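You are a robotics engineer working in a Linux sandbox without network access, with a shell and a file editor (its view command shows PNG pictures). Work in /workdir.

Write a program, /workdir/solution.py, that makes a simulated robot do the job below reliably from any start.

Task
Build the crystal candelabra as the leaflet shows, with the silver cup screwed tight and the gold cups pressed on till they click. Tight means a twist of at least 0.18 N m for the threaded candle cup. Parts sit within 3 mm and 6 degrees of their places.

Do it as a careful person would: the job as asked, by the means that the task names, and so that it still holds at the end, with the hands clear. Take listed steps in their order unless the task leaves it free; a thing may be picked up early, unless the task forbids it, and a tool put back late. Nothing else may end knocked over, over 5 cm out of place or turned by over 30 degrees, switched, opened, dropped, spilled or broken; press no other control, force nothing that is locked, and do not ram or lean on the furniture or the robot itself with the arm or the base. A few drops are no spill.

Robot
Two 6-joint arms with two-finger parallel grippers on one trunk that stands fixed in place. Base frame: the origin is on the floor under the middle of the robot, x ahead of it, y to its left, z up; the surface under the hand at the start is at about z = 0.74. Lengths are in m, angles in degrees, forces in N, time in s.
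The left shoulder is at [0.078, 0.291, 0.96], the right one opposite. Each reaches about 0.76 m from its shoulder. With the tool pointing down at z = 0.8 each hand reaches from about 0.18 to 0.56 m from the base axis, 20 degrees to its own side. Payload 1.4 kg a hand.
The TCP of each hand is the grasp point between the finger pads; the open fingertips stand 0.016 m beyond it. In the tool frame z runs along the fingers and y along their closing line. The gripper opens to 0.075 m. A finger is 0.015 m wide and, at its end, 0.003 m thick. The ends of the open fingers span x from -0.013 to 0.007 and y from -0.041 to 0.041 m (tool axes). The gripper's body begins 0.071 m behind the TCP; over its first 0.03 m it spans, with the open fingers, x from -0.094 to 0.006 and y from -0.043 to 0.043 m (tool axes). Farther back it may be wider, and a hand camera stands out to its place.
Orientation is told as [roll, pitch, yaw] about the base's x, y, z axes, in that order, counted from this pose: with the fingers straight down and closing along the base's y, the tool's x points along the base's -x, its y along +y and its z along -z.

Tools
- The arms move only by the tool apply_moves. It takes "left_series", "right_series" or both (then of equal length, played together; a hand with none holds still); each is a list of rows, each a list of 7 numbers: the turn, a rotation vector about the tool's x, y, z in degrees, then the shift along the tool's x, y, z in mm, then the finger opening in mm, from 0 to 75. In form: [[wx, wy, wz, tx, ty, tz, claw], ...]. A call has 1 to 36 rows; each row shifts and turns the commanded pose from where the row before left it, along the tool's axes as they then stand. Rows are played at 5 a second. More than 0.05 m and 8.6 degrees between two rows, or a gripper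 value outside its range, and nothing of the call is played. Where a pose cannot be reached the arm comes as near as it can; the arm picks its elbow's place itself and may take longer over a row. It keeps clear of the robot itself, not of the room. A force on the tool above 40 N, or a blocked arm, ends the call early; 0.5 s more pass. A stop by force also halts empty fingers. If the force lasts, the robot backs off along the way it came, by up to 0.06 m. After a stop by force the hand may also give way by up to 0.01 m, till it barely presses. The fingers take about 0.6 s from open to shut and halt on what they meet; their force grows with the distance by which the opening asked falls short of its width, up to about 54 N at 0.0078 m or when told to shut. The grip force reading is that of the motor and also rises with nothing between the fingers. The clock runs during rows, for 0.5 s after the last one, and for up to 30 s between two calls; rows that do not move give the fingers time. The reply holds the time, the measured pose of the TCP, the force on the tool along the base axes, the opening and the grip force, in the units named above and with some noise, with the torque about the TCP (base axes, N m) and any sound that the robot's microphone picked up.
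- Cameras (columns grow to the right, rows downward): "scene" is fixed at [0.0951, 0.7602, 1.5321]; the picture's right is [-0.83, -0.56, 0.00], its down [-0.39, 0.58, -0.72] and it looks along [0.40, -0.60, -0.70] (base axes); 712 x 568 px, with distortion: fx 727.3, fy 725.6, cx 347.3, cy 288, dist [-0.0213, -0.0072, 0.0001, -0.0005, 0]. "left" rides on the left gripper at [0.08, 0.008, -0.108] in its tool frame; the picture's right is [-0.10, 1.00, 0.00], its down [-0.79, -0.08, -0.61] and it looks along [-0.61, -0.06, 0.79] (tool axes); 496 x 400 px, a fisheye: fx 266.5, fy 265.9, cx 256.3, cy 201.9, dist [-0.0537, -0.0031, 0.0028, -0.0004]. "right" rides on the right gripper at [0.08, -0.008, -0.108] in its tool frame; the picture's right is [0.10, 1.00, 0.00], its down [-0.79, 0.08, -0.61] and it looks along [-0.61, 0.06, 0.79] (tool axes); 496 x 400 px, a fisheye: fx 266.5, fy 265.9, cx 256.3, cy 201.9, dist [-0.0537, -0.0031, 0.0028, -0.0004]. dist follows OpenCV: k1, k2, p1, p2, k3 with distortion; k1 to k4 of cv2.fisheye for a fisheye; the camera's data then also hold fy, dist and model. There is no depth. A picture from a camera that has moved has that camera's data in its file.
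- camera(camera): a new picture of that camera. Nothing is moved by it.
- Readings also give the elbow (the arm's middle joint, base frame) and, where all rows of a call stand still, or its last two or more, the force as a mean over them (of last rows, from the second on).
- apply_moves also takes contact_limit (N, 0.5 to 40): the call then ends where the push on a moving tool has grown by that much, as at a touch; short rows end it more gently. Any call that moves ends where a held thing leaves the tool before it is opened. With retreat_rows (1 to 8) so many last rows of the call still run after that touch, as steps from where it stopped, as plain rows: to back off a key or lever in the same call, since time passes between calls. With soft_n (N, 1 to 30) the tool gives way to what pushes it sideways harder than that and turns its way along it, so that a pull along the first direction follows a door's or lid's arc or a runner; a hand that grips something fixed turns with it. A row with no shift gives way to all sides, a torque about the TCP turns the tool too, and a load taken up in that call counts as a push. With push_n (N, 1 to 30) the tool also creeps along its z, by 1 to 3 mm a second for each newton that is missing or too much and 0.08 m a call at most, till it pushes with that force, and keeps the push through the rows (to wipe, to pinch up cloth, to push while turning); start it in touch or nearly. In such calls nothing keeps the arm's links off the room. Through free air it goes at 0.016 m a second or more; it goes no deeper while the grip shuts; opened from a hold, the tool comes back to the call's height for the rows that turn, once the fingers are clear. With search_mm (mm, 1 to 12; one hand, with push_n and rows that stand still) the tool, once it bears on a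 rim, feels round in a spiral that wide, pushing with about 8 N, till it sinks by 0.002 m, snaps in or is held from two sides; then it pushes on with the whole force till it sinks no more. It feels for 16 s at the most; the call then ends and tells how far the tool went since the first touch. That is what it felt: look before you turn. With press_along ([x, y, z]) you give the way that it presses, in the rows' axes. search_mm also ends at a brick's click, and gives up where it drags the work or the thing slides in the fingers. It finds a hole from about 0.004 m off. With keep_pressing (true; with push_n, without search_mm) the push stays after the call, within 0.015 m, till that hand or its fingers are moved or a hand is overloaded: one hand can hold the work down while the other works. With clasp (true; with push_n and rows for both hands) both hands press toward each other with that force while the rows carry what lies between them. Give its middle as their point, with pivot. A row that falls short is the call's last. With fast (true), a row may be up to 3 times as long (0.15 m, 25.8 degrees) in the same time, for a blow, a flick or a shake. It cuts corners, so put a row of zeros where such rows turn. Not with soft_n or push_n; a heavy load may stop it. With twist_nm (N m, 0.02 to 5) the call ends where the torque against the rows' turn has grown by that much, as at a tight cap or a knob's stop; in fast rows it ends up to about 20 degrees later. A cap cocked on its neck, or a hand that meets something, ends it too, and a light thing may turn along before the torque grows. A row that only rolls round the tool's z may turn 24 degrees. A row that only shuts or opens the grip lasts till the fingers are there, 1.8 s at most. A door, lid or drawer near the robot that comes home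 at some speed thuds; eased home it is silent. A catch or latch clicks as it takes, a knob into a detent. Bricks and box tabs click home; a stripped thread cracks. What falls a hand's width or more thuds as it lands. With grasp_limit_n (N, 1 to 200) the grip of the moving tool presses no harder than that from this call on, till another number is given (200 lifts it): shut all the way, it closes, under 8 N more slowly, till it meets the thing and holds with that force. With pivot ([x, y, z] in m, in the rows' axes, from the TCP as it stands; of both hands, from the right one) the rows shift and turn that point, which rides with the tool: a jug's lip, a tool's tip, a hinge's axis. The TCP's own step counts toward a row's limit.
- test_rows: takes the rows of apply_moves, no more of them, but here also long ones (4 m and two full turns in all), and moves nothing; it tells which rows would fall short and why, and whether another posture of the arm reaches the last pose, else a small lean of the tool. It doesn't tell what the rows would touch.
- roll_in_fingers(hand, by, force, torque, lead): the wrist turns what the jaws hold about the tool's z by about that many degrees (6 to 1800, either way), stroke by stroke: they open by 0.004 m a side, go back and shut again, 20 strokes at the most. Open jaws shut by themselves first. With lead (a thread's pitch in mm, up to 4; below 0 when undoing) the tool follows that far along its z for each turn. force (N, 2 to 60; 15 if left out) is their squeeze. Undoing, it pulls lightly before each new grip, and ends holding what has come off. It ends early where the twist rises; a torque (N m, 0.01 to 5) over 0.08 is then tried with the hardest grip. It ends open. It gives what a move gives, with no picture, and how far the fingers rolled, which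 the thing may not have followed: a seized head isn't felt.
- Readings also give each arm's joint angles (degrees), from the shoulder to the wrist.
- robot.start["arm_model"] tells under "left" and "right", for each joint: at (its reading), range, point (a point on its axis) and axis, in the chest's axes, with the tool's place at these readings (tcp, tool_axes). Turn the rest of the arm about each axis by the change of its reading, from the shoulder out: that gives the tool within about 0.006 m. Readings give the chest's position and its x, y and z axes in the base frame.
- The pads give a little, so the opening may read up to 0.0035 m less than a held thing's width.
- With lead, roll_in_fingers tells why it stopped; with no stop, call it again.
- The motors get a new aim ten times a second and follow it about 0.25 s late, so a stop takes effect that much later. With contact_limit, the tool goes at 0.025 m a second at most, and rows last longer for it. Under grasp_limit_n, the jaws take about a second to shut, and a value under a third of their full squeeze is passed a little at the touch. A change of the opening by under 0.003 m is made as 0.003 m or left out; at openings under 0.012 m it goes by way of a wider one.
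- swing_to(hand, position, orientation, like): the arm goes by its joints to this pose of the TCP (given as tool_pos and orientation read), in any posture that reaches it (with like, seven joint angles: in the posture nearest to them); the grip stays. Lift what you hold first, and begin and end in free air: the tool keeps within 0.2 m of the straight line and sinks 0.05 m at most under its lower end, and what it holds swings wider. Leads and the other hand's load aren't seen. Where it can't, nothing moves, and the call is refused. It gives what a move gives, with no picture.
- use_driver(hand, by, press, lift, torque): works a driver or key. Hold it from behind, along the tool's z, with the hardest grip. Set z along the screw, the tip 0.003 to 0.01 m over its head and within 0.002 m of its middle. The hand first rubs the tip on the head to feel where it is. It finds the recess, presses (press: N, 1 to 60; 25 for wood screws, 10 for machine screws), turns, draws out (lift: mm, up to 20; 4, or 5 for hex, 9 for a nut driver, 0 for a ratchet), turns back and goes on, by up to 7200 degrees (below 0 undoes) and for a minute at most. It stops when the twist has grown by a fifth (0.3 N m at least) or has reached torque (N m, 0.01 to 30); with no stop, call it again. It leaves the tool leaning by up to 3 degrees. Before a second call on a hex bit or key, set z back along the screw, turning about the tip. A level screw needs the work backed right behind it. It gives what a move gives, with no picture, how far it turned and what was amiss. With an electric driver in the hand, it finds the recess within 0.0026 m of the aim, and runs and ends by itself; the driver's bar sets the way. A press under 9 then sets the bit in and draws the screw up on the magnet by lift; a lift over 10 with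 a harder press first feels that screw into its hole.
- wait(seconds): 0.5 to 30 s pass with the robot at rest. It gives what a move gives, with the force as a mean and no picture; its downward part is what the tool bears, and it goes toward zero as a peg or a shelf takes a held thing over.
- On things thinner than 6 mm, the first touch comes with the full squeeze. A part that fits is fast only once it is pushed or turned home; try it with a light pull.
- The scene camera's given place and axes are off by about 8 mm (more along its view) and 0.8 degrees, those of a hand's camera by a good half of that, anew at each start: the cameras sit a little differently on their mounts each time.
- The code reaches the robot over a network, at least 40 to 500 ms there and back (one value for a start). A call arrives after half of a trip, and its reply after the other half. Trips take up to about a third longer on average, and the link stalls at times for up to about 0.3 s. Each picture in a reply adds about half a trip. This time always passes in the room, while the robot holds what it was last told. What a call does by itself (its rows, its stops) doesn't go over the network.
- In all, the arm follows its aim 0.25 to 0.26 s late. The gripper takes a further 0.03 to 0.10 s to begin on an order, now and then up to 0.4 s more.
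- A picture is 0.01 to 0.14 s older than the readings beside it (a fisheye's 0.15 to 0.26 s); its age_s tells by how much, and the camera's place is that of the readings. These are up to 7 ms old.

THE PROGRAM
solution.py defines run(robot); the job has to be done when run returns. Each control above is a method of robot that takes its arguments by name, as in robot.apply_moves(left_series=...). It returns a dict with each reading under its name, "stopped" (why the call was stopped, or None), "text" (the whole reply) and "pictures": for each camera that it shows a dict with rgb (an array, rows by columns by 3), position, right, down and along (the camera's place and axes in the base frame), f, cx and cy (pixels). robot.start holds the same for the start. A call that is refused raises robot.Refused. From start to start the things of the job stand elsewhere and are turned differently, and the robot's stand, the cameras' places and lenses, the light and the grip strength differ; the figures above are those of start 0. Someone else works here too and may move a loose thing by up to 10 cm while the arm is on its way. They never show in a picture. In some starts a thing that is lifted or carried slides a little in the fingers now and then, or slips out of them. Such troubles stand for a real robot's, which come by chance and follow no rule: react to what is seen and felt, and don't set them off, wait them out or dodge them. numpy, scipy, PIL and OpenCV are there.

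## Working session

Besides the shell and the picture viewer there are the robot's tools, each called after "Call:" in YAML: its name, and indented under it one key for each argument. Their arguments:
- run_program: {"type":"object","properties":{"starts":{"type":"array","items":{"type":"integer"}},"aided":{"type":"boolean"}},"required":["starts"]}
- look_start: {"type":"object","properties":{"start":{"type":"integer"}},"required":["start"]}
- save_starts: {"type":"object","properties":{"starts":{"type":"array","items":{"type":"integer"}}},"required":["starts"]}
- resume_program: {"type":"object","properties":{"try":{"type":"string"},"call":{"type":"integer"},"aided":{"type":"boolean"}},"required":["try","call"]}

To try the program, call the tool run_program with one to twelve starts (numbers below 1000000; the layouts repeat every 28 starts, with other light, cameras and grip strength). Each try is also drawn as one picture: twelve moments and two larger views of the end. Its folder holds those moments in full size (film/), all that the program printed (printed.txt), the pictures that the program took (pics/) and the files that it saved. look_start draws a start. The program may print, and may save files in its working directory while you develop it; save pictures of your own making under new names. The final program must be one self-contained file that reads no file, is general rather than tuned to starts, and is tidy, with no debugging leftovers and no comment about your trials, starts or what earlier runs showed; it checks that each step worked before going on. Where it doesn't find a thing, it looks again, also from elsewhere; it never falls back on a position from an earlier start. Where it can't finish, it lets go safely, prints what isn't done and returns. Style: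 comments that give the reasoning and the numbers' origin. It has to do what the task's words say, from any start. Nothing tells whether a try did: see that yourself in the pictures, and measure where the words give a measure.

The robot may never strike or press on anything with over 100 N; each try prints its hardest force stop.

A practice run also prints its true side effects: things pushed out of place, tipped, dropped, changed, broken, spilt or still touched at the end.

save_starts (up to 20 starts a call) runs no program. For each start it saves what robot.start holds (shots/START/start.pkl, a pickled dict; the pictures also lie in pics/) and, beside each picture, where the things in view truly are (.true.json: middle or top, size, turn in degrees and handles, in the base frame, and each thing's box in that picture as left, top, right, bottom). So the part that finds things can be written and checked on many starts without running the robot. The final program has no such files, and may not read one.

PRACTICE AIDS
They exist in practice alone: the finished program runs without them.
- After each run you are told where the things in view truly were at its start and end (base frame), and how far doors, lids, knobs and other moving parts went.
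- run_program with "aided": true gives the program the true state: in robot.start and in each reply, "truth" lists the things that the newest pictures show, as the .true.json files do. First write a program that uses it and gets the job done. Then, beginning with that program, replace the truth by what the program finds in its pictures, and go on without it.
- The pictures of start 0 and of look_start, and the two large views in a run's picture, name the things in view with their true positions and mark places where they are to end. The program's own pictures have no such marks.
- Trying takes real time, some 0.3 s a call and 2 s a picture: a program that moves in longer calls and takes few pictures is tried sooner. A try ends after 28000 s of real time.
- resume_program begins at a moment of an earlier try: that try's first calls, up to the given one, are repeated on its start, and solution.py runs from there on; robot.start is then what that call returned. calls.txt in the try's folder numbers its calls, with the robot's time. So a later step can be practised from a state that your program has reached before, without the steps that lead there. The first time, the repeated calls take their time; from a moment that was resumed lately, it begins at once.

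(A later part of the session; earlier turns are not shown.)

```bash
cd /workdir; cat src/62_survey.py
```

```text
# ======================================================================================
# Taking stock of the table, and looking again for what is missed
# ======================================================================================

# Postures of the left arm (degrees; the right one mirrors them) from which its camera covers its half
# of the table. They were picked to tell as much as can be about the arm's errors, with the hand above
# z = 0.95 (the rod ends at 0.91) and short of the leaflet.
SURVEY = np.array([(-9, -10, 25, 68, 3, -22), (-34, 19, -6, 78, 33, -92), (-30, 33, -30, 72, 14, -106),
                   (8, 49, -48, 67, -1, -110), (-25, 5, 16, 79, -25, -101), (-40, 5, 25, 10, 15, -60),
                   (29, 28, -20, 77, 3, -39), (-4, 22, -10, 78, 0, -26), (-19, 18, -7, 62, 3, 20),
                   (-27, 30, -25, 77, -1, 37), (-45, 12, 5, 30, -5, 10), (-7, 17, 4, 78, 24, 65),
                   (2, 27, -20, 78, 0, 60), (-29, 51, -52, 48, -2, 110), (1, 42, -38, 56, -1, 110),
                   (33, 28, -22, 70, -23, 89), (37, 7, 10, 65, -36, 77), (41, -33, 41, 59, -23, 46),
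                   (30, -15, 45, 10, -45, 50)]) * DEG
# What lies on the table, large things first; the tilts (degrees) in which each is laid out, and those in which it
# can also come to rest after a fall. They follow from the sections.
LARGE = {FOOT: 1, CROSS_ARM: 1, EMPTY_BLOCK: 1, CANDLE_BLOCK: 1}
SMALL = {SMALL_BALL: 1, LARGE_BALL: 2, DISH: 3, DROP: 4, RING: 1, GOLD_CUP: 2, SILVER_CUP: 1}
LAID_OUT = {shape: (0,) for shape in COLOURS} | {DROP: (84.5,), GOLD_CUP: (90,), SILVER_CUP: (90, 74), CANDLE: (90,)}
FALLEN = {DISH: (180,), SMALL_BALL: (81, 47), LARGE_BALL: (75, 43), RING: (90,), GOLD_CUP: (67, 0, 180),
          SILVER_CUP: (0, 180), CANDLE: (0,)}
RESTS = {shape: tilts + FALLEN.get(shape, ()) for shape, tilts in LAID_OUT.items()}
# A find's merit is the score of its fit (less if under 300 pixels of edge show), with some credit for its colours.
# The right thing gets 0.2 to 0.8, a wrong one seldom over 0.15; a likely find is only accepted from close by.
SURE, LIKELY = 0.22, 0.14
LOOKALIKE = {RING: GOLD_CUP, GOLD_CUP: RING}  # alike in colour and width; only the better fit tells them apart


def overlap(a, b):
    return norm(a.middle - b.middle) < 10 * MM or b.distance(a.dots()).min() < -2.5 * MM


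def likeliest(doubts):
    """The three best of some spots with merits."""
    return [spot for _, spot in sorted(doubts, key=lambda doubt: -doubt[0])[:3]]


class Surveyor(Rig):
    """Finds things."""

    def __init__(self, robot):
        super().__init__(robot)
        self.barred = False  # the cells of a chart that lie under wide things other than the kit's

    def look_round(self):
        """Pictures of the whole table."""
        pictures = []
        for arm in self.arms.values():
            self.park(arm.other)
            arm.claw = WIDE_OPEN
            for posture in SURVEY * np.where([1, 0, 0, 0, 1, 1], SIDE[arm.hand], 1):
                if not self.parts or arm.has_room(posture, self.obstacles(arm), 20 * MM):
                    self.travel(arm, posture)
                    pictures.append(self.picture(arm))
        self.park(arm)
        return pictures

    def look_at(self, spot):
        """Steep pictures of a spot on the table from three sides."""
        arm, pictures = self.arms["left" if spot[1] > 0 else "right"], []
        self.park(arm.other)
        for heading in np.array([-60, 180, 60]) * DEG:
            wish = unit(UP + 0.45 * flat(heading))
            self.face(arm, spot * [1, 1, 0] + UP * TABLE, lambda out: 12 * out @ wish, (0.21, 0.45))
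            pictures.append(self.picture(arm))
        return pictures

    def confirm(self, part, pictures, edge=70):
        """Fit a resting part where it was: True if it is there, False if not, None if too few pixels of edge show."""
        family = self.family(part)
        others, close = self.others(*family), min(norm(picture.camera.p - part.middle) for picture in pictures) < 0.35
        # A part that has been missed before and found again may just show badly from where the hand looks.
        least = max(0.45 * min(part.score, 0.45) * 0.75**part.misses, 0.11)
        guess = on_table(family, 3 * MM, 4 * DEG)
        search(guess, pictures, others, 800, 1.5)
        fit([guess], pictures, others)
        there = bool(guess.score > least) if guess.seen > edge * len(pictures) else None
        if not (there and close):  # from far away the place is told no better than it is known
            guess.set(0 * guess.state)
        return there

    def miss(self, part):
        """Count a part as lost because it does not show where it was."""
        part.home, part.misses = (part.pose, part.host), part.misses + 1
        self.lose(part)

    def mind_tall(self, pictures):
        """Miss the tall things that these pictures show to be gone; returns them."""
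        tall = [part for part in self.parts if part.shape in TALL and not part.built]
        gone = [part for part in tall if self.confirm(part, pictures, 200) is False]
        for part in gone:
            self.miss(part)
        return gone

    def find(self, chart, rests, rise=0.0):
        """Put lost things where the chart shows them; returns the spots in doubt, with their merits.

        `rests` maps the shapes to their tilts, and `rise` is how far the table's height may be off. All shapes
        compete for each spot, the best fit first. What is then still missing gets a second round on the rest.
        """
        finds, tried, doubts = [], set(), []
        for _ in range(2):
            wanted = collections.Counter(part.shape for part in self.lost)
            for shape in [shape for shape in rests if wanted[shape] or wanted[LOOKALIKE.get(shape)]]:
                seeds = [(*seed, tilt) for tilt in rests[shape] for seed in chart.seeds(shape, tilt, wanted[shape] + 4)]
                for strength, poses, tilt in seeds:
                    key = (shape, tilt, *np.round(poses[0] @ shape.middle, 2))
                    if key not in tried and strength > 0.5 * max(seed[0] for seed in seeds):
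                        guess = try_poses(shape, poses, chart.pictures, self.parts, rise)
                        # A ball that lies aslant looks much like an upright one, and is much rarer.
                        merit = guess.score * min(guess.seen / 300, 1) * (1 if tilt in LAID_OUT[shape] else 0.85)
                        merit += 0.3 * (min(strength, 0.8) - 0.6)
                        finds.append((merit, guess.score, guess.bodies[0]))
                        tried.add(key)
            taken, doubts = list(self.parts), []
            for merit, score, body in sorted(finds, key=lambda find: -find[0]):
                if any(overlap(body, other) for other in taken):
                    continue
                taken.append(body)
                close = all(norm(picture.camera.p - body.middle) < 0.34 for picture in chart.pictures)
                alike = [part for part in self.lost if part.shape is body.shape]
                for part in sorted(alike, key=lambda part: norm(part.middle - body.middle) if part.pose else 1)[:1]:
                    if merit > (LIKELY if close else SURE):
                        part.score = score
                        self.regain(part, body.pose)
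                        chart.erase(body)
                    else:
                        doubts.append((merit, body.middle))
        return doubts

    def seek(self, pictures):
        """Look for all that is lost in these pictures, however it may lie; returns the spots in doubt."""
        chart = Chart(pictures, self.parts, self.barred)
        for part in self.parts:
            chart.erase(part, 3 * MM)
        return likeliest(self.find(chart, RESTS))

    def look_near(self, spot):
        """See what has changed round a spot."""
        def check(borne):
            near = [part for part in self.parts if not part.built and norm((part.middle - spot)[:2]) < 0.12]
            for part in near:
                if bool(part.host) == borne and self.confirm(part, pictures) is False:
                    self.miss(part)

        pictures = self.look_at(spot)
        check(borne=False)
        self.seek(pictures)
        for part in [part for part in self.lost if part.home and norm((part.home[0].p - spot)[:2]) < 0.15]:
            self.try_home(part, pictures)
        check(borne=True)  # only now is it known where the candles' block stands

    def try_home(self, part, pictures):
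        """See whether a lost part is just where it was last at rest."""
        (pose, host), last = part.home, part.pose
        taken = any(overlap(Body(part.shape, pose), other) for other in self.others(host))
        self.regain(part, pose, host)
        if not (there := not taken and self.confirm(part, pictures)):
            self.lose(part)
            part.pose, part.home = last, part.home if there is None else None

    def restock(self, spots, thorough=True):
        """Find what is lost: round these spots, then all over the table, then where a small part may hide."""
        for spot in spots:
            if self.lost:
                self.look_near(spot)
        if self.lost and thorough:
            self.restock(self.seek(self.look_round()) + self.nooks(), False)

    def nooks(self):
        """Spots beside the large things, behind which a small one may hide."""
        return [part.pose @ (end * part.shape.hull.max(0) * [1.2, 0, 0])
                for part in self.parts if part.shape in (EMPTY_BLOCK, CANDLE_BLOCK, FOOT) for end in (1, -1)]

    def level(self, pictures):
        """Turn and lift the arms' frame so that the things found stand on a level table at its stated height."""
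        parts = [part for part in self.parts if not part.host]
        if not parts:
            raise Trouble("nothing of the kit is to be seen")
        places, heights = np.array([part.middle for part in parts]), np.array([height(part) for part in parts])
        middle = places.mean(0)
        slopes = np.c_[places[:, 1] - middle[1], middle[0] - places[:, 0], np.ones(len(parts))]
        *tilt, lift = np.linalg.solve(slopes.T @ slopes + np.diag([0.003, 0.003, 0]), -slopes.T @ heights)
        move = placed(0 * UP).turned(turn(np.r_[tilt, 0]), middle).shifted(UP * lift)
        for arm in self.arms.values():
            base = move @ arm.model.base
            arm.model.set(np.r_[arm.model.errors[:18], rotvec(base.R), base.p - arm.model.stated.p])
        for picture in pictures:
            picture.camera, picture.tool = move @ picture.camera, move @ picture.tool
            picture.others = [Body(body.shape, move @ body.pose) for body in picture.others]
        for part in self.parts:
            part.pose = part.pose.shifted(move @ part.middle - part.middle)

    def take_stock(self, pictures):
        """Find the kit, and what else is in the way; returns the spots in doubt."""
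        self.lost = [Part(shape) for shape, count in {**LARGE, **SMALL}.items() for _ in range(count)]
        block = next(part for part in self.lost if part.shape is CANDLE_BLOCK)
        block.riders = [(Part(CANDLE, host=block), placed(hole * MM)) for hole in CANDLE_HOLES]
        doubts = []
        for shapes, rise in ((LARGE, 4 * MM), (SMALL, 1.5 * MM)):
            doubts += self.find(Chart(pictures, self.parts), {shape: LAID_OUT[shape] for shape in shapes}, rise)
            self.level(pictures)
        for part in self.parts:
            part.pose = part.pose.shifted(UP * (CANDLE_HOLES[0, 2] * MM * bool(part.host) - height(part)))
            guess, others = on_table([part], 1.5 * MM, 2 * DEG), self.others(part)
            fit([guess], best_views(part, pictures, others, 8), others)
            part.score = guess.score
        chart = Chart(pictures, self.parts)
        for part in self.parts:
            chart.erase(part)
        self.clutter, self.barred = chart.clutter(), chart.wide()
        return likeliest(doubts)

    def survey(self):
        """Calibrate both arms on pictures of the whole table and find the kit in them; returns spots to look at."""
        self.parts, self.lost = [], []
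        # Until the table has been seen, anything may stand on it as high as the rod, or as the leaflet at the back.
        across = np.arange(-0.75, 0.75, 0.015)
        self.clutter = np.r_[grid(np.arange(0.2, 0.71, 0.015), across, [0.915]).reshape(-1, 3),
                             grid([0.70], across, np.arange(0.93, 1.1, 0.015)).reshape(-1, 3)]
        pictures, calibration = self.look_round(), Calibration({hand: arm.model for hand, arm in self.arms.items()})
        for picture in pictures:
            calibration.add(picture)
        calibration.solve()
        doubts = self.take_stock(pictures)
        # The chart goes by the majority of the pictures, so what has been moved of late shows only in the last ones.
        return [part.middle for part in self.mind_tall(pictures[-8:])] + doubts + self.nooks()
```

```bash
cd /workdir; cat src/64_handle.py
```

```text
# ======================================================================================
# Taking parts, passing them from hand to hand and setting them down
# ======================================================================================

SQUEEZE = {FOOT: 60, CROSS_ARM: 60}  # N; 20 holds any of the light parts
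SPARE = 12 * MM  # by how much the fingers open to let a part go: 6 mm a side clears it in spite of the arm's errors
RUN_UP = 32 * MM  # from how far the second hand comes onto a part: twice what the fingertips stand beyond the TCP
# Places on the mat where a part may be set down.
SPARE_SPOTS = grid(np.arange(0.28, 0.58, 0.02), np.arange(-0.56, 0.57, 0.02), [0.0]).reshape(-1, 3)


def meetings(giver, tool, width, puts, least):
    """Ways for the other hand to take over a part that is held at `tool` (in the part's frame): cost, grip, tool pose.

    The fingers of the two hands stay at least this far apart.
    """
    hand, found = Obstacles([body.dots() for body in gripper(giver.hand, tool, width + 2 * MM)]), []
    for put in puts:
        tools = spun(SPINS[::18] if put.part.shape is CROSS_ARM else SPINS) @ put.grip.tool
        clear = np.full(len(tools.p), 9 * MM)
        for back in np.array([0, 0.25, 0.55, 1]) * RUN_UP:
            bodies = gripper(giver.other.hand, tools.shifted(-tools.axis * back), put.grip.width + SPARE)
            for body, margin in zip(bodies, np.array([0, 0, 10, 10]) * MM):
                if len(live := np.nonzero(clear > least)[0]):
                    gaps = hand.gap(Body(body.shape, body.pose[live]), 9 * MM + margin) - margin
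                    clear[live] = np.minimum(clear[live], gaps)
        costs = put.cost + 1.5 * crowding(clear, least)
        found += [(cost, put.grip, tools[k]) for k, cost in enumerate(costs) if np.isfinite(cost)]
    return sorted(found, key=lambda meeting: meeting[0])


class Handler(Surveyor):
    """Moves parts about."""

    def __init__(self, robot):
        super().__init__(robot)
        self.ghost = []  # the candelabra as it is going to stand
        self.leeway = 42 * MM  # how far the empty block may yet be drawn: it has to end within 50 mm of its place

    def take(self, reach):
        """Pick a part up, looking on the way whether it is still there and where just."""
        arm, part, planned = reach.arm, reach.part, reach.part.pose
        gripped, self.attempt = reach.tool @ reach.grip.spot, (arm, arm.joints(reach.tool))

        def tool(offset):
            return reach.tool.shifted(part.pose @ planned.local(gripped) - gripped + UP * reach.lift + offset)

        # The first look is from higher up, where the hand would not meet a thing that has been moved.
        arm.claw, lookout = reach.opening, reach.way + UP * 60 * MM
        roomy = arm.has_room(arm.joints(tool(lookout)), self.obstacles(), 8 * MM)
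        for offset in [lookout] * bool(roomy) + [reach.way]:
            self.travel(arm, arm.joints(tool(offset)))
            pictures = [self.picture(arm)]
            if self.mind_tall(pictures):
                raise Surprise("something tall has been moved")
            if self.confirm(part, pictures) is False:
                self.miss(part.host or part)
                raise Surprise(f"the {part} is no longer where it was")
        if norm(part.middle - planned @ part.shape.middle) > 7 * MM or norm(part.pose.minus(planned)[:3]) > 9 * DEG:
            raise Surprise(f"the {part} does not lie quite as was thought")
        arm.approach(tool(0), reach.way)
        # On a slope the hand comes down while the fingers close, so that the lower one skims the table.
        for share in np.linspace(0, 1, 1 + math.ceil(reach.lift / (1.5 * MM)))[1:]:
            # Under 12 mm the gripper would first open wider.
            arm.claw = max(reach.opening + (reach.grip.width - reach.opening) * share, 12.5 * MM)
            arm.glide(tool(-UP * reach.lift * share))
        part.home = part.pose, part.host
        if not self.close_on(arm, part, reach.grip):
            self.lose(part)
            # A pinch that fails has at least turned the part, so the same posture may do next time.
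            failure = Trouble if reach.grip.square else Surprise
            raise failure(f"the fingers shut to {arm.gap / MM:.1f} mm on the {part}")
        part.host = None
        up = arm.tool.shifted(UP * 30 * MM)
        arm.glide(up if arm.model.slack(arm.joints(up)) > 0 else arm.tool.shifted(reach.way), load=arm.weight())

    def close_on(self, arm, part, grip):
        """Shut the fingers; True if they hold the part as was meant."""
        arm.set_claw(0, grasp_limit_n=SQUEEZE.get(part.shape, 20))
        # The opening reads up to 3.5 mm less than the part's width; in a pinch any part of it will do.
        if not (-4 * MM < arm.gap - grip.width < 2.5 * MM if grip.square else arm.gap > 4 * MM):
            return False
        held = arm.tool.inv() @ part.pose
        if arm.gap < grip.width + 10 * MM:
            # The pads square the part up and centre it.
            y, place = np.eye(3)[1], held @ grip.place
            across = held.R @ grip.tool.R[:, 1] if part.shape is CROSS_ARM else unit(y - held.axis * held.axis[1])
            if part.shape is CROSS_ARM:
                place = min([held @ (grip.place * [s, s, 1]) for s in (1, -1)], key=norm)
            held = held.turned(swing(across * np.sign(across[1]), y), place).shifted(-y * place[1])
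        arm.held, arm.in_hand, arm.grip, arm.width = part, held, grip, arm.gap
        self.check_hands()
        return True

    def held_guess(self, arm, loose=1.0):
        """The part in the fingers can slide between the pads and swivel about the closing line."""
        sizes = np.r_[1 * DEG, 2 * DEG * loose, 1 * DEG, 1.5 * MM * loose, 0.7 * MM, 1.5 * MM * loose]
        return Guess([arm.held], np.kron(np.eye(2), arm.tool.R) * sizes, arm.tool @ arm.grip.spot)

    def see_held(self, arm, pictures):
        """Find how the part sits in the fingers; if it does not show where it should, it may have slid far."""
        part, others, both = arm.held, self.others(arm.held), len(pictures) > 1
        # The hand's own camera (the first picture) tells little about how far off the part is. So the other
        # one counts double, and is tried at several distances.
        sight, pictures = unit(part.middle - (arm.tool @ arm.model.mount).p), pictures + pictures[1:]

        def attempt(farther, loose, count):
            part.pose = (arm.tool @ arm.in_hand).shifted(sight * farther * MM)
            search(self.held_guess(arm, loose), pictures, others, count)
            guess = self.held_guess(arm)
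            fit([guess], pictures, others, play=2 if both else 0.3)
            return (guess.score - 0.13 - 0.015 * loose) * guess.seen, guess.score, part.pose

        finds = [attempt(farther, 1.5, 800) for farther in (0, 4, -4, 8)] if both else [attempt(0, 1, 600)]
        if max(score for _, score, _ in finds) < (0.4 if both else 0.25):
            finds.append(attempt(0, 4, 4000))
        _, _, part.pose = max(finds, key=lambda find: find[0])
        arm.in_hand = arm.tool.inv() @ part.pose

    def let_go(self, arm):
        """Let what is under the part take its weight, and open the fingers."""
        if norm(arm.load[:3]) > 1:
            arm.glide(arm.tool, load=arm.weight(0))
        arm.held = None
        arm.set_claw(min(arm.gap + SPARE, WIDE_OPEN))

    def back_off(self, arm, far=35 * MM):
        """Draw the open hand out along whichever line leaves most room."""
        tool, obstacles = arm.tool, self.obstacles(arm)
        ways = ways_out(tool) * far
        q = arm.joints(tool.shifted(ways[:, None] * np.array([0.2, 0.45, 0.7, 1])[:, None]))
        reach, room = (arm.model.slack(q) > 0).all(1), np.full(len(ways), -1.0)
        clear = arm.clearance(q[reach].reshape(-1, 6), obstacles).reshape(-1, 4)
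        room[reach] = np.log(np.maximum(clear / (0.1 * MM), 1)).sum(1)  # the narrowest places count most
        arm.glide(tool.shifted(ways[np.argmax(room)]), load=NO_LOAD)

    def meeting_place(self, giver, puts):
        """How the other hand can best take over: the giver's posture, the new grip, and its pose on the part."""
        taker, part, random, count = giver.other, giver.held, self.random, 40000
        options = meetings(giver, giver.in_hand.inv(), giver.gap, puts, 2.2 * MM)[:60]
        if not options:
            raise Trouble(f"no room for a second hand on the {part}")
        # Try the part in many places and attitudes in front of the chest; low ones are better, should it fall.
        costs, grips, on_part = zip(*options)
        which = random.integers(len(options), size=count)
        place = random.uniform([0.3, -0.25, 0.84], [0.52, 0.25, 1.08], (count, 3))
        heading, (lean, bank) = random.normal(-SIDE[taker.hand] * 50, 40, count), random.uniform(0, 120, (2, count))
        tools = Pose(attitude(heading * DEG, lean * DEG, (2 * bank - 120) * DEG), place)
        takes, nears = taker.joints(tools), taker.joints(tools.shifted(-tools.axis * RUN_UP))
        gives = giver.joints(tools @ Pose.stack(on_part)[which].inv() @ giver.in_hand.inv())
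        cost = (np.array(costs)[which] + 2 * strain(taker, takes) + 2 * strain(taker, nears) + strain(giver, gives)
                + 4 * place[:, 2] + 0.1 * np.nan_to_num(takes[:, 4:] ** 2 + gives[:, 4:] ** 2).sum(1)
                + 0.5 * np.nan_to_num(norm((gives - giver.q) * JOINT_LEVERS)))
        for built in self.parts:  # nor should it fall on the work
            cost += 0.2 * built.built * (norm(place[:, :2] - built.middle[:2]) < 0.09)
        obstacles, order = self.obstacles(), np.argsort(cost)[:min(800, np.isfinite(cost).sum())]
        clear = np.minimum(taker.clearance(nears[order], obstacles),
                           giver.clearance(gives[order], obstacles, cargo=giver.cargo))
        for k in order[clear > 25 * MM]:
            links = Obstacles([body.dots() for body in giver.bodies(gives[k])[4:]])
            if taker.clearance(np.array([takes[k], nears[k]]), links).min() > 20 * MM:
                return gives[k], grips[which[k]], on_part[which[k]]
        raise Trouble(f"no place to hand the {part} over")

    def hand_over(self, giver, puts):
        """Pass the held part to the other hand, which takes it with the grip of one of `puts`."""
        taker, part = giver.other, giver.held
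        posture, grip, local = self.meeting_place(giver, puts)
        self.travel(giver, posture)
        taker.claw, tool = grip.width + SPARE, part.pose @ local
        self.travel(taker, taker.joints(tool.shifted(-tool.axis * RUN_UP)))
        self.see_held(giver, [self.picture(giver), self.picture(taker)])
        tool = part.pose @ local
        taker.approach(tool, -tool.axis * RUN_UP)
        if not self.close_on(taker, part, grip):
            raise Trouble(f"the second hand shut to {taker.gap / MM:.1f} mm on the {part}")
        giver.held = None
        giver.set_claw(giver.gap + 10 * MM)
        self.back_off(giver)
        taker.glide(taker.tool, load=taker.weight())
        self.see_held(taker, [self.picture(taker), self.picture(giver)])

    def carry(self, arm, tool):
        """Bring the held part to a pose just over the table: on a straight line and low if there is room."""
        obstacles = self.obstacles()
        for lift in np.array([0, 35, 60]) * MM:
            corners = [arm.tool, arm.tool.shifted(UP * lift), tool.shifted(UP * (lift + 25 * MM))]
            q = np.concatenate([arm.line(a, b) for a, b in zip(corners, corners[1:])])
            if arm.has_room(q[len(q) // 10:], obstacles, 8 * MM) and arm.has_room(q, obstacles, 1.5 * MM):
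                self.make_way(arm, q)
                for corner in corners[1 + (not lift):]:
                    arm.glide(corner, 20 * MM)
                break
        else:
            self.travel(arm, arm.joints(tool.shifted(UP * 30 * MM)))
        try:
            arm.come_to(tool, 6 * MM, 1.5 * MM, 3)
        except Blocked:  # a part that sits awry in the fingers touches down early
            if norm(tool.p - arm.tool.p) > 20 * MM:
                raise
            arm.relax()

    def spot_costs(self, arm):
        """How well suited each spare spot is for the held part: in the open, in easy reach, not far to go."""
        bodies = self.others(arm.held) + self.ghost
        dots = thin_out(np.concatenate([self.clutter] + [body.dots() for body in bodies]), 12 * MM)
        # A leaning hand needs the more room beside a thing the taller that is.
        room = (cdist(SPARE_SPOTS[:, :2], dots[:, :2]) - np.minimum(0.6 * (dots[:, 2] - TABLE), 60 * MM)).min(1)
        room -= min(arm.held.shape.radius, 40 * MM)
        return (4 * np.maximum(1 - room / (50 * MM), 0) ** 2 + ((from_shoulder(SPARE_SPOTS) - 0.38) / 0.12) ** 2
                + 2 * norm((SPARE_SPOTS - arm.held.middle)[:, :2]))

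    def set_down(self, arm, rests=None, site=None, askew=0):
        """Put the held part on the table, at a site or a spare spot, resting in one of the given ways or as it can."""
        part, random, count = arm.held, self.random, 20000
        if rests is None:
            tilts = [tilt + askew for tilt in RESTS[part.shape] if tilt in (0, *LAID_OUT[part.shape])]
            rests = [resting(part.shape, tilt * DEG, 0) @ spun(spin)
                     for tilt in tilts for spin in (SPINS if tilt else [0])]
        spots, cost = (SPARE_SPOTS, self.spot_costs(arm)) if site is None else (site[None] * [1, 1, 0], np.zeros(1))
        which = random.choice(np.argsort(cost)[:150], count)
        poses = Pose(about(2, random.uniform(0, 2 * math.pi, count)), spots[which])
        poses = poses @ Pose.stack(rests)[random.integers(len(rests), size=count)]
        tools, opening = poses @ arm.in_hand.inv(), np.full(count, min(arm.gap + SPARE, WIDE_OPEN))
        lift = np.maximum(FLOOR - finger_height(tools, opening), 0.5 * MM)
        trip = np.nan_to_num(norm((arm.joints(tools) - arm.q) * JOINT_LEVERS))
        cost = cost[which] + (lift / (4 * MM)) ** 2 + 0.5 * trip  # by `lift` it would have to fall
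        obstacles, tools = self.obstacles(), tools.shifted(UP * lift[:, None])
        if site is None:
            some = np.argsort(cost + strain(arm, arm.joints(tools)))[:1500]
            cost[np.setdiff1d(np.arange(count), some)] = np.inf
            gaps = self.obstacles(more=self.ghost).gap(Body(part.shape, poses[some]), 20 * MM)
            cost[some] += crowding(gaps - 11 * MM)
        best = ranked(arm, tools, cost, opening, obstacles, putting=True)
        if not best and site is None and askew < 60:  # it sits awry in the fingers, so just an edge is to touch
            return self.set_down(arm, askew=askew + 20)
        if not best:
            raise Trouble(f"no room to set the {part} down")
        _, k, _ = best[0]
        self.attempt = arm, arm.joints(tools[k])
        self.carry(arm, tools[k])
        self.let_go(arm)
        part.pose = poses[k].shifted((part.middle - poses[k] @ part.shape.middle) * [1, 1, 0])
        self.back_off(arm)
        if site is None:  # it may roll
            part.home = part.pose, None
            self.lose(part)

    def easiest(self, part, obstacles):
        """The cheapest square grip of either hand on a part, if there is one."""
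        costs = {grip: grip.cost for grip in grips_of(part.shape)}
        return cheapest(reach for arm in self.arms.values() for reach in reaches(arm, part, costs, obstacles))

    def draw_block(self, block, shift):
        """Grip the empty block across its top and slide it; False if no hand can.

        It slides under some 3 N, for which the soft wrist gives about 10 mm of the shift.
        """
        obstacles, options = self.obstacles(), []
        heading, lean, bank, along = self.random.uniform([-180, 0, -180, -35], [180, 45, 180, 35], (100000, 4)).T
        tools = Pose(attitude(heading * DEG, lean * DEG, bank * DEG), block.pose @ (along[:, None] * [MM, 0, 0]))
        tools = tools.shifted(UP * 52 * MM)[np.abs(tools.R[:, :, 1] @ block.pose.R[:, 0]) < math.sin(4 * DEG)]
        # Near its middle it does not turn, and the pads hold it on a slope of 30 degrees or so.
        cost = (block.pose.local(tools.p)[:, 0] / (30 * MM)) ** 2 + (tools.R[:, 2, 1] / math.sin(20 * DEG)) ** 2
        for arm in self.arms.values():
            ends = arm.joints(tools.shifted(shift))
            total = cost + strain(arm, ends)
            live = np.isfinite(total)
            total[live] += crowding(arm.clearance(ends[live], self.obstacles(but=[block]), WIDE_OPEN, within=9 * MM))
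            options += [(*found, arm) for found in ranked(arm, tools, total, np.full(len(cost), WIDE_OPEN), obstacles)]
        if not options:
            return False
        _, k, way, arm = cheapest(options)
        arm.claw, self.attempt = WIDE_OPEN, (arm, arm.joints(tools[k]))
        self.travel(arm, arm.joints(tools[k].shifted(way)))
        arm.approach(tools[k], way)
        arm.set_claw(0, grasp_limit_n=20)
        if not 38 * MM < arm.gap < 58 * MM:  # it is 44 mm wide, and more on a slope
            raise Trouble(f"the fingers shut to {arm.gap / MM:.1f} mm on the {block}")
        before, self.leeway = arm.tool, self.leeway - norm(shift)
        arm.glide(before.shifted(shift), 4 * MM)
        arm.relax()
        block.pose = block.pose.shifted((arm.tool.p - before.p) * [1, 1, 0])
        arm.set_claw(WIDE_OPEN)
        self.back_off(arm)
        self.look_near(block.middle)
        return True

    def uncover(self, part):
        """Make room for a hand over a part that lies close behind the empty block; True if anything was moved."""
        met = []
        for block in [other for other in self.parts if other.shape is EMPTY_BLOCK]:
            forth = -block.pose.R[:, 1] * np.sign(block.pose.R[0, 1])
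            if (block.middle - part.middle) @ forth > 22 * MM and block.distance(part.dots()).min() < 60 * MM:
                for far in np.arange(self.leeway, 22 * MM, -5 * MM):
                    end = Body(EMPTY_BLOCK, block.pose.shifted(forth * far))
                    met = [body for body in self.others(block) + self.ghost[:1] if end.distance(body.dots()).min() < 0]
                    if not met and end.distance(self.clutter).min(initial=1) > 0:
                        return self.draw_block(block, forth * far)
        return any(self.fetch(other) for other in met if other.shape in PINCHES)

    def fetch(self, part):
        """Move a part that lies awkwardly, or in the way, to a spare spot; False if no hand can get hold of it."""
        obstacles = self.obstacles()
        reach = self.easiest(part, obstacles)
        if part.shape in PINCHES and (not reach or reach.cost > 2.5):
            near = min(self.arms.values(), key=lambda arm: norm(arm.model.base.p - part.middle))
            reach = cheapest([reach, pinch(near, part, obstacles, self.random)])
        # From this cost on, a pinch behind the block often misses.
        if (not reach or reach.cost > 2.8) and self.uncover(part):
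            return part in self.lost or self.fetch(part)
        if not reach:
            return False
        self.take(reach)
        # It is put down just as it lay, so it does not matter how exactly it sits in the fingers.
        lay = part.pose.shifted(np.r_[-part.middle[:2], (reach.tool.p - reach.arm.tool.p)[2]])
        self.set_down(reach.arm, None if part.home[1] else [lay])
        self.restock([part.middle])
        return True
```

```bash
cd /workdir; cat src/66_seat.py
```

```text
# ======================================================================================
# Bringing parts to their seats
# ======================================================================================

# How far the fingers should lean from a part's axis when they seat it, and within how much (degrees): enough
# for the camera to see the part's lower end and for the wrist to stay within its range, but no more.
PITCHES = {FOOT: (36, 12), DROP: (15, 60), GOLD_CUP: (20, 25), SILVER_CUP: (20, 25), CANDLE: (45, 25)}
PLAY = {DROP: 1.5, CANDLE: 0.8}  # how near to its seat's middle a part is brought before it enters (mm); else 0.6
HANDOVER = 1.5  # what it costs to pass a part to the other hand
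THREAD, NOTCH = 1.25 * MM, 7.5 * DEG  # the rod's pitch, and the steps in which the silver cup is turned
SCREWED = UP * 158.5 * MM  # where it bears on the dish
# The twist (N m) that has to be read at two notches in a row: 0.18 is asked for, and the joints' friction
# adds 0.1 or so. At 0.5 the foot turns on the table, which spares the thread.
TIGHT = 0.29
FROM_ABOVE = square_grip(HOLDS[SILVER_CUP][0], 0, (-2, 2), 0.0)  # the grip in which it is turned
OFF_CUP = FROM_ABOVE.width + 14 * MM  # the opening at which the fingers swing back round it


class Seat:
    """Where a part belongs on its host (mm, host's frame), and the height at which it first engages."""

    def __init__(self, shape, host, place, top):
        self.shape, self.host, self.place, self.play = shape, host, np.array(place) * MM, PLAY.get(shape, 0.6) * MM
        self.mouth = np.r_[self.place[:2], top * MM]
        self.depth = self.mouth[2] - self.place[2]

    def entered(self):
        """The part far enough in to be let go; the cross arm points across the table."""
        return Body(self.shape, Pose(about(2, 90 * DEG), self.host.pose @ self.mouth - UP * min(self.depth, 12 * MM)))


def ways_to_put(arm, body, obstacles):
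    """How an arm can hold a part at this end pose, cheapest first."""
    pitch, spread = PITCHES.get(body.shape, (30, 25))
    grips = [grip for grip in grips_of(body.shape) if grip.seats]
    costs = {grip: grip.cost + 0.5 * ((grip.pitch - pitch) / spread) ** 2 for grip in grips}
    return reaches(arm, body, {grip: cost for grip, cost in costs.items() if cost < 4}, obstacles, 4.0, putting=True)


class Fitter(Handler):
    """Seats parts under the eyes of both cameras."""

    def plan(self, parts, target):
        """The cheapest way to bring one of these parts to a target, or None.

        That is its cost, the reach for the part and, if the other hand is to take over, that one's ways to put it.
        """
        def best():
            return min([cost for cost, _, _ in plans], default=np.inf)

        obstacles, plans = self.obstacles(), []
        puts = {arm: ways_to_put(arm, target, self.obstacles(but=parts)) for arm in self.arms.values()}
        for arm in puts:
            for part in parts:
                costs = {put.grip: put.cost for put in puts[arm]}
                plans += [(reach.cost, reach, None) for reach in reaches(arm, part, costs, obstacles)]
        for arm in puts if target.shape is not FOOT else ():
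            least = HANDOVER + min([put.cost for put in puts[arm.other]], default=np.inf)
            costs = {grip: grip.cost for grip in grips_of(target.shape) if least < best()}
            takes = [reach for part in parts for reach in reaches(arm, part, costs, obstacles, 2.0)]
            for reach in sorted(takes, key=lambda reach: reach.cost)[:16]:
                if reach.cost + least + 0.2 < best():
                    # The hands are given more room than they need, since a grip never comes out just as planned.
                    found = meetings(arm, reach.grip.tool, reach.grip.width, puts[arm.other][:40], 3.8 * MM)
                    plans += [(reach.cost + cost + HANDOVER, reach, puts[arm.other]) for cost, _, _ in found[:1]]
        return cheapest(plans)

    def present(self, arm, seat):
        """Hold the part over its seat, with the other hand's camera on the spot; False if this arm cannot."""
        actual = arm.grip._replace(tool=arm.in_hand.inv())
        put = cheapest(reaches(arm, seat.entered(), {actual: 0.0}, self.obstacles(), putting=True))
        if put:
            self.attempt = arm, arm.joints(put.tool)
            self.travel(arm, arm.joints(put.tool.shifted(put.way)))
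            self.watch(arm, seat)
        return bool(put)

    def watch(self, arm, seat):
        """Put the other hand where it sees the seat's mouth from the side, square to this hand's line of sight."""
        spot = seat.host.pose @ seat.mouth
        own = unit(((arm.tool @ arm.model.mount).p - spot) * [1, 1, 0])

        def merit(out):
            return -4 * (out @ own + 0.35) ** 2 - 6 * (out[:, 2] - 0.35) ** 2

        spots = spot + np.array([(x, y, 3) for x in (-9, 9) for y in (-9, 9)]) * MM
        way_down = arm.joints(arm.tool.shifted(-UP * np.linspace(0, 20 * MM + min(seat.depth, 90 * MM), 4)[1:, None]))
        later = [body for q in way_down if np.isfinite(q).all() for body in arm.bodies(q)]
        self.face(arm.other, spot, merit, (0.14, 0.26), arm.bodies() + self.parts, spots, later)

    def see_build(self, pictures, again=False):
        """Follow the work as a whole, which no single stray edge can lead astray."""
        whole = self.family(next(part for part in self.parts if part.shape is FOOT))
        # Its heights are known better than a picture tells them, so each look begins from a level stack.
        for part in whole:
            place = part.host.pose @ part.place if part.host else np.r_[part.pose.p[:2], TABLE]
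            part.pose = Pose(swing(part.pose.axis, UP) @ part.pose.R, place)
        others, before = self.others(*whole), [part.pose for part in whole]
        search(Guess(whole, freedom(np.array([2, 2, 1]) * MM)), pictures, others)
        # In postures unlike those of the survey a camera can be off by more than a fit draws in. So the work is
        # put where the first camera sees it, and the second camera where it agrees with that.
        shift = displacement(whole, pictures[0], others)
        for part in whole:
            part.pose = part.pose.shifted(shift)
        for picture in pictures[1:]:
            self.arms[picture.hand].nudge[3:] -= displacement(whole, picture, others)
            picture.place(self.arms[picture.hand].nudge)
        # The cross arm is loose on the rod until the silver cup clamps it.
        swinging = [self.family(part) for part in whole if part.shape is CROSS_ARM]
        guesses = [Guess([part for part in whole if part not in sum(swinging, [])], freedom(1 * MM))]
        for bodies in swinging:
            guesses.append(Guess(bodies, freedom(0.6 * MM, 0.7 * DEG, 2.5 * DEG), bodies[0].pose.p))
            search(guesses[1], pictures, self.others(*bodies))
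        fit(guesses, pictures, others, reach=3, play=2)
        # What is where it should be scores 0.3 or more, and what is not there at all 0.12 at most.
        if swinging and guesses[1].score < 0.25 and not again:
            for part, pose in zip(whole, before):
                part.pose = pose
            self.find_swing(swinging[0][0], pictures)
            self.see_build(pictures, True)
        elif guesses[0].seen > 400 and max(guess.score for guess in guesses) < 0.12:
            self.miss(whole[0])
            raise Surprise("the work is no longer where it was")
        elif swinging and guesses[1].seen > 1000 and guesses[1].score < 0.12:
            raise Trouble("the cross arm does not show on the rod")

    def find_swing(self, cross, pictures):
        """See how far the cross arm has been turned about the rod."""
        others = self.others(*self.family(cross))
        guesses = [Guess([Body(CROSS_ARM, cross.pose @ spun(angle * DEG))], freedom(1.5 * MM, 0, 2 * DEG), cross.pose.p)
                   for angle in range(-90, 90, 5)]
        best = max(guesses, key=lambda guess: search(guess, pictures, others, 300, 1.5))
        cross.pose = Pose(best.bodies[0].pose.R, cross.pose.p)

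    def aim(self, arm, seat, host):
        """Look at the held part and its seat's mouth with both cameras; `host` is moved to where the mouth shows."""
        pictures, part = [self.picture(arm), self.picture(arm.other)], arm.held
        if host is None:
            self.see_build(pictures)
            self.see_held(arm, pictures)
            host = Body(seat.host.shape, seat.host.pose)
        held, mouth = self.held_guess(arm), Guess([host], freedom(0.7 * MM), host.pose @ seat.mouth, 35 * MM)
        others = self.others(part, seat.host)
        search(held, pictures, others + [host])
        search(mouth, pictures, others + [part], 150)
        fit([held, mouth], pictures, others, reach=3, play=2)
        arm.in_hand, part.score = arm.tool.inv() @ part.pose, held.score
        if held.score < 0.18:
            arm.grip = arm.grip._replace(square=False)  # so that it is set down and taken anew
            raise Trouble(f"the {part} does not show where it should be in the fingers")
        return host

    def has_given_way(self, arm):
        """Whether the held part has swivelled or slid up in the fingers, as a blocked one may with hardly any lag."""
        part, before = arm.held, arm.held.pose.p
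        pictures, guess, others = [self.picture(arm), self.picture(arm.other)], self.held_guess(arm), self.others(part)
        search(guess, pictures, others)
        fit([guess], pictures, others, reach=3, play=2)
        risen, part.pose = (part.pose.p - before)[2], guess.start[0]
        return risen > 3 * MM or guess.score < 0.55 * part.score

    def hold_at(self, arm, place, up=UP):
        """Bring the held part upright, with its lowest point to a place."""
        pose = arm.held.pose
        goal = Pose(swing(pose.axis, up) @ pose.R, place) @ arm.in_hand.inv()
        if arm.model.slack(arm.joints(goal)) < 1 * DEG:
            raise Trouble(f"the {arm.hand} arm cannot hold the {arm.held} upright")
        arm.glide(goal)
        if norm(arm.held.pose.p - place) > 8 * MM:
            raise Trouble(f"the {arm.hand} arm is held back")

    def line_up(self, arm, seat, aside):
        """Bring the held part just above its seat's mouth; returns the host as the cameras see it there."""
        part, up = arm.held, seat.host.pose.axis
        host = self.aim(arm, seat, None)
        if norm((host.pose @ seat.mouth - part.middle)[:2]) > 20 * MM:
            raise Surprise(f"the place for the {part} is not where it was")
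        self.hold_at(arm, host.pose @ seat.mouth + up * 6 * MM + aside, up)
        mouth = self.aim(arm, seat, host).pose @ seat.mouth + aside
        # Always coming down, so that friction holds the joints back the same way as in the entry.
        for rise in (4, 3, 2.5, 2):
            if norm((part.pose.p - mouth)[:2]) < seat.play:
                break
            self.hold_at(arm, mouth + up * rise * MM, up)
        return host

    def lower(self, arm, depth, step):
        """Move the held part straight down; returns how far it fell short."""
        before = arm.held.pose.p
        arm.glide(arm.tool.shifted(-UP * depth), step)
        return depth - (before - arm.held.pose.p)[2]

    def enter(self, arm, seat):
        """Start the held part on its seat. A blocked part shows as lag, since the soft wrist gives first."""
        part, deep = arm.held, min(8 * MM, seat.depth - 1.5 * MM)
        # If it does not go in where the cameras show the seat, it is tried a little to each side: farther
        # along this hand's line of sight than across it, since only the other camera tells that.
        along = unit(((arm.tool @ arm.model.mount).p - part.middle) * [1, 1, 0]) * MM
        across = np.cross(along, UP)
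        for aside in (0 * along, 0 * along, 2.5 * along, -2.5 * along, 1.2 * across, -1.2 * across):
            host = self.line_up(arm, seat, aside)
            mouth = host.pose @ seat.mouth
            # Asking for the same depth again adds a newton or two of push, which helps it down a chamfer.
            for depth in (3 * MM, deep, deep, deep):
                self.lower(arm, part.pose.p[2] - mouth[2] + depth, 2.5 * MM)
                gone = mouth[2] - part.pose.p[2]
                if gone < 0.5 * MM or norm((part.pose.p - mouth)[:2]) > 3 * MM + seat.play:
                    break
                if depth == deep and gone > deep - 2.5 * MM:
                    if self.has_given_way(arm):
                        break
                    return host
            arm.relax()
            self.hold_at(arm, mouth + UP * 14 * MM)
        raise Trouble(f"the {part} does not go onto its place")

    def sink(self, arm, seat, host):
        """Take the part down as far as the hand has room to; it slides the rest."""
        depths = np.linspace(0, arm.held.pose.p[2] - (host.pose @ seat.place)[2], 40)
        q = arm.joints(arm.tool.shifted(-UP * depths[:, None]))
        ok = arm.model.slack(q) > 1 * DEG
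        ok[ok] = arm.clearance(q[ok], self.obstacles(arm), arm.gap + SPARE / 2) > 2.5 * MM
        left = depths[max(0, np.argmin(np.r_[ok, False]) - 1)] - 1 * MM
        while left > 1 * MM:
            depth = min(left, 40 * MM)
            left -= depth
            if self.lower(arm, depth, 6 * MM) > 4 * MM:  # more than friction leaves of a move: it rests on something
                break

    def locate(self, part, seat, pictures):
        """Fit a part near its seat; returns the score, and the offset from the seat as the same pictures show that."""
        part.host, part.built = None, False
        self.see_build(pictures)
        part.pose = Pose(swing(part.pose.axis, seat.host.pose.axis) @ part.pose.R, seat.host.pose @ seat.place)
        guess = Guess([part], freedom(np.array([1, 1, 2.5]) * MM, 2 * DEG, 3 * DEG * (part.shape is CROSS_ARM)))
        search(guess, pictures, self.others(part))
        host = Body(seat.host.shape, seat.host.pose)
        around = Guess([host], freedom(0.7 * MM), host.pose @ seat.place, 45 * MM)
        fit([guess, around], pictures, self.others(part, seat.host), play=2)
        return guess.score * min(guess.seen / 100, 1), part.pose.p - host.pose @ seat.place

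    def sits(self, part, seat, pictures):
        """Whether the part shows in its seat, in these pictures or from two new sides; it is then taken as built.

        The cameras tell its place to 2 mm or so, and a part that has got that near slides home by its own weight.
        """
        for again in (False, True):
            score, off = self.locate(part, seat, self.view_build(part) if again else pictures)
            if score > 0.15 and norm(off) < 4 * MM:
                part.built, part.host, part.place = True, seat.host, seat.place
                return True
        return False

    def view_build(self, part):
        """A picture of a part of the work by each hand, from its own side but where little hides the part."""
        dots, others = thin_out(part.dots(), 6 * MM), self.others(part)
        sides = unit(flat(np.arange(0, 360, 15) * DEG)[:, None] + UP * np.array([[0.1], [0.4], [0.8], [1.5]]))
        sides = sides.reshape(-1, 3)
        shown = np.array([1.01 - hidden(dots, part.middle + 0.25 * side, others).mean() for side in sides])
        shown /= shown.max()
        for arm in self.arms.values():
            wish = unit(np.array([-0.3, SIDE[arm.hand], 0.7]))
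            self.face(arm, part.middle, lambda out: 6 * out @ wish + 9 * shown[(out @ sides.T).argmax(1)], (0.16, 0.3))
        return [self.picture(arm) for arm in self.arms.values()]

    def press(self, arm):
        """Push a gold cup straight down its peg until it clicks.

        That takes some 10 N; at about 21 N the foot would tip over its rim.
        """
        arm.set_claw(0, grasp_limit_n=45)  # so that the pads do not slide under that push
        tool, lag = arm.tool, arm.lag * [1, 1, 1, 1, 1, 0]
        for push in (4, 7, 10, 12, 14, 16, 18, 19.5):
            if "snap" not in self.heard:
                tool = tool.shifted(UP * (arm.tool.p - tool.p)[2])
                arm.load = np.r_[UP * push, arm.in_hand.p]
                arm.play([arm.command(arm.joints(tool), arm.load).plus(lag)] * 3)
        arm.glide(arm.tool, load=NO_LOAD)
        arm.held.fast = "snap" in self.heard

    def press_again(self, cup):
        """Take a new grip on a gold cup that sits on its peg, and press it."""
        self.see_build(self.view_build(cup))
        puts = [put for arm in self.arms.values() for put in ways_to_put(arm, cup, self.obstacles(but=[cup]))]
        if not (put := cheapest(puts)):
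            raise Trouble("no hand has room to press the gold cup")
        arm, self.heard = put.arm, ""
        arm.claw = put.opening
        self.travel(arm, arm.joints(put.tool.shifted(put.way)))
        arm.approach(put.tool, put.way, 6 * MM)
        if self.close_on(arm, cup, put.grip):
            self.press(arm)
        self.let_go(arm)
        self.back_off(arm)
        if not cup.fast:
            raise Trouble("the gold cup does not click")

    def screw(self, cup):
        """Run the silver cup down its thread stroke by stroke, then tighten it."""
        obstacles = self.obstacles(but=[cup])
        ranges = [(arm, stroke_range(arm, cup, obstacles)) for arm in self.arms.values()]
        arm, tools = max(ranges, key=lambda choice: len(choice[1].p))
        if (count := len(tools.p)) < 5:
            raise Trouble("no hand has room to turn the silver cup")
        above = arm.joints(tools[:, None].shifted(UP * np.array([[32], [16]]) * MM))
        at = entry = int(np.argmin(strain(arm, above).sum(1) + 0.01 * np.arange(count)))  # where it can come and go
        self.park(arm.other)
        arm.claw = OFF_CUP
        self.travel(arm, above[at, 0])
        self.see_build([self.picture(arm)])
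        tools = tools.shifted(cup.pose.p - (tools[0] @ FROM_ABOVE.tool.inv()).p)
        arm.approach(tools[at], UP * 32 * MM, 6 * MM)

        def turn_to(index, gripping=False, **options):
            """Turn the hand about the cup, and follow its thread down if gripping it; returns why that was stopped."""
            nonlocal at, tools
            steps = np.linspace(at, index, abs(index - at) + 1).astype(int)
            sinking = np.minimum((steps - at) * gripping * THREAD * NOTCH / (2 * math.pi), cup.place[2] - SCREWED[2])
            line = arm.command(arm.joints(tools[steps].shifted(-UP * sinking[:, None])), NO_LOAD)
            stopped = arm.play([line[k] for k in [*range(len(steps)), -1, -1]], **options)
            at = int(np.argmin(norm(tools.R[:, :, 0] - arm.tool.R[:, 0]))) if stopped else index
            sunk = UP * sinking[np.argmin(np.abs(steps - at))]
            tools, cup.place, cup.pose = tools.shifted(-sunk), cup.place - sunk, cup.pose.shifted(-sunk)
            return stopped

        def regrip(index, force):
            arm.relax()
            arm.set_claw(OFF_CUP)
            turn_to(index)
            arm.set_claw(0, grasp_limit_n=force)
            if abs(arm.gap - FROM_ABOVE.width) > 5 * MM:
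                raise Trouble(f"the fingers shut to {arm.gap / MM:.1f} mm on the silver cup")

        # It takes about 3.3 turns. Where the twist rises, it is tried notch by notch with the hardest grip.
        for _ in range(math.ceil(7 * 2 * math.pi / NOTCH / (count - 1))):
            regrip(0, 30)
            if turn_to(count - 1, True, twist_nm=0.12):
                regrip(max(0, count // 2 - 8), 200)
                twists = [0]
                while at < count - 1 and not turn_to(at + 1, True):
                    twists.append(arm.reading("ft_torque")[2])
                    if min(twists[-2:]) > TIGHT:
                        arm.relax()
                        arm.set_claw(OFF_CUP)
                        turn_to(entry)
                        return self.back_off(arm)
        raise Trouble("the silver cup does not get tight")

    def tighten(self, cup):
        """Screw the silver cup on, and see that it has come down onto the dish."""
        self.screw(cup)
        seat = Seat(SILVER_CUP, cup.host, SCREWED / MM, ROD_TOP)
        _, off = self.locate(cup, seat, self.view_build(cup))
        cup.host, cup.built, cup.place = seat.host, True, seat.place
        if off[2] > 2.5 * MM:  # two turns short, which is more than the cameras can be wrong by
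            cup.place = seat.place + UP * min(off[2], 4 * MM)
            raise Trouble("the silver cup is tight before it is down")
        cup.fast = True


def stroke_range(arm, cup, obstacles):
    """The longest run of tool poses round the cup, clockwise from above, that an arm can pass through."""
    tools = Pose(about(2, np.arange(32, -32, -1) * NOTCH), cup.pose.p) @ FROM_ABOVE.tool
    q = arm.joints(tools)
    ok = (arm.model.slack(q) > 4 * DEG) & (arm.model.slack(arm.joints(tools.shifted(UP * 3 * MM))) > 3 * DEG)
    ok[ok] = arm.clearance(q[ok], obstacles, OFF_CUP) > 4 * MM
    runs, _ = ndimage.label(ok)
    return tools[np.nonzero(runs == 1 + np.argmax(np.bincount(runs, minlength=2)[1:]))[0]]
```

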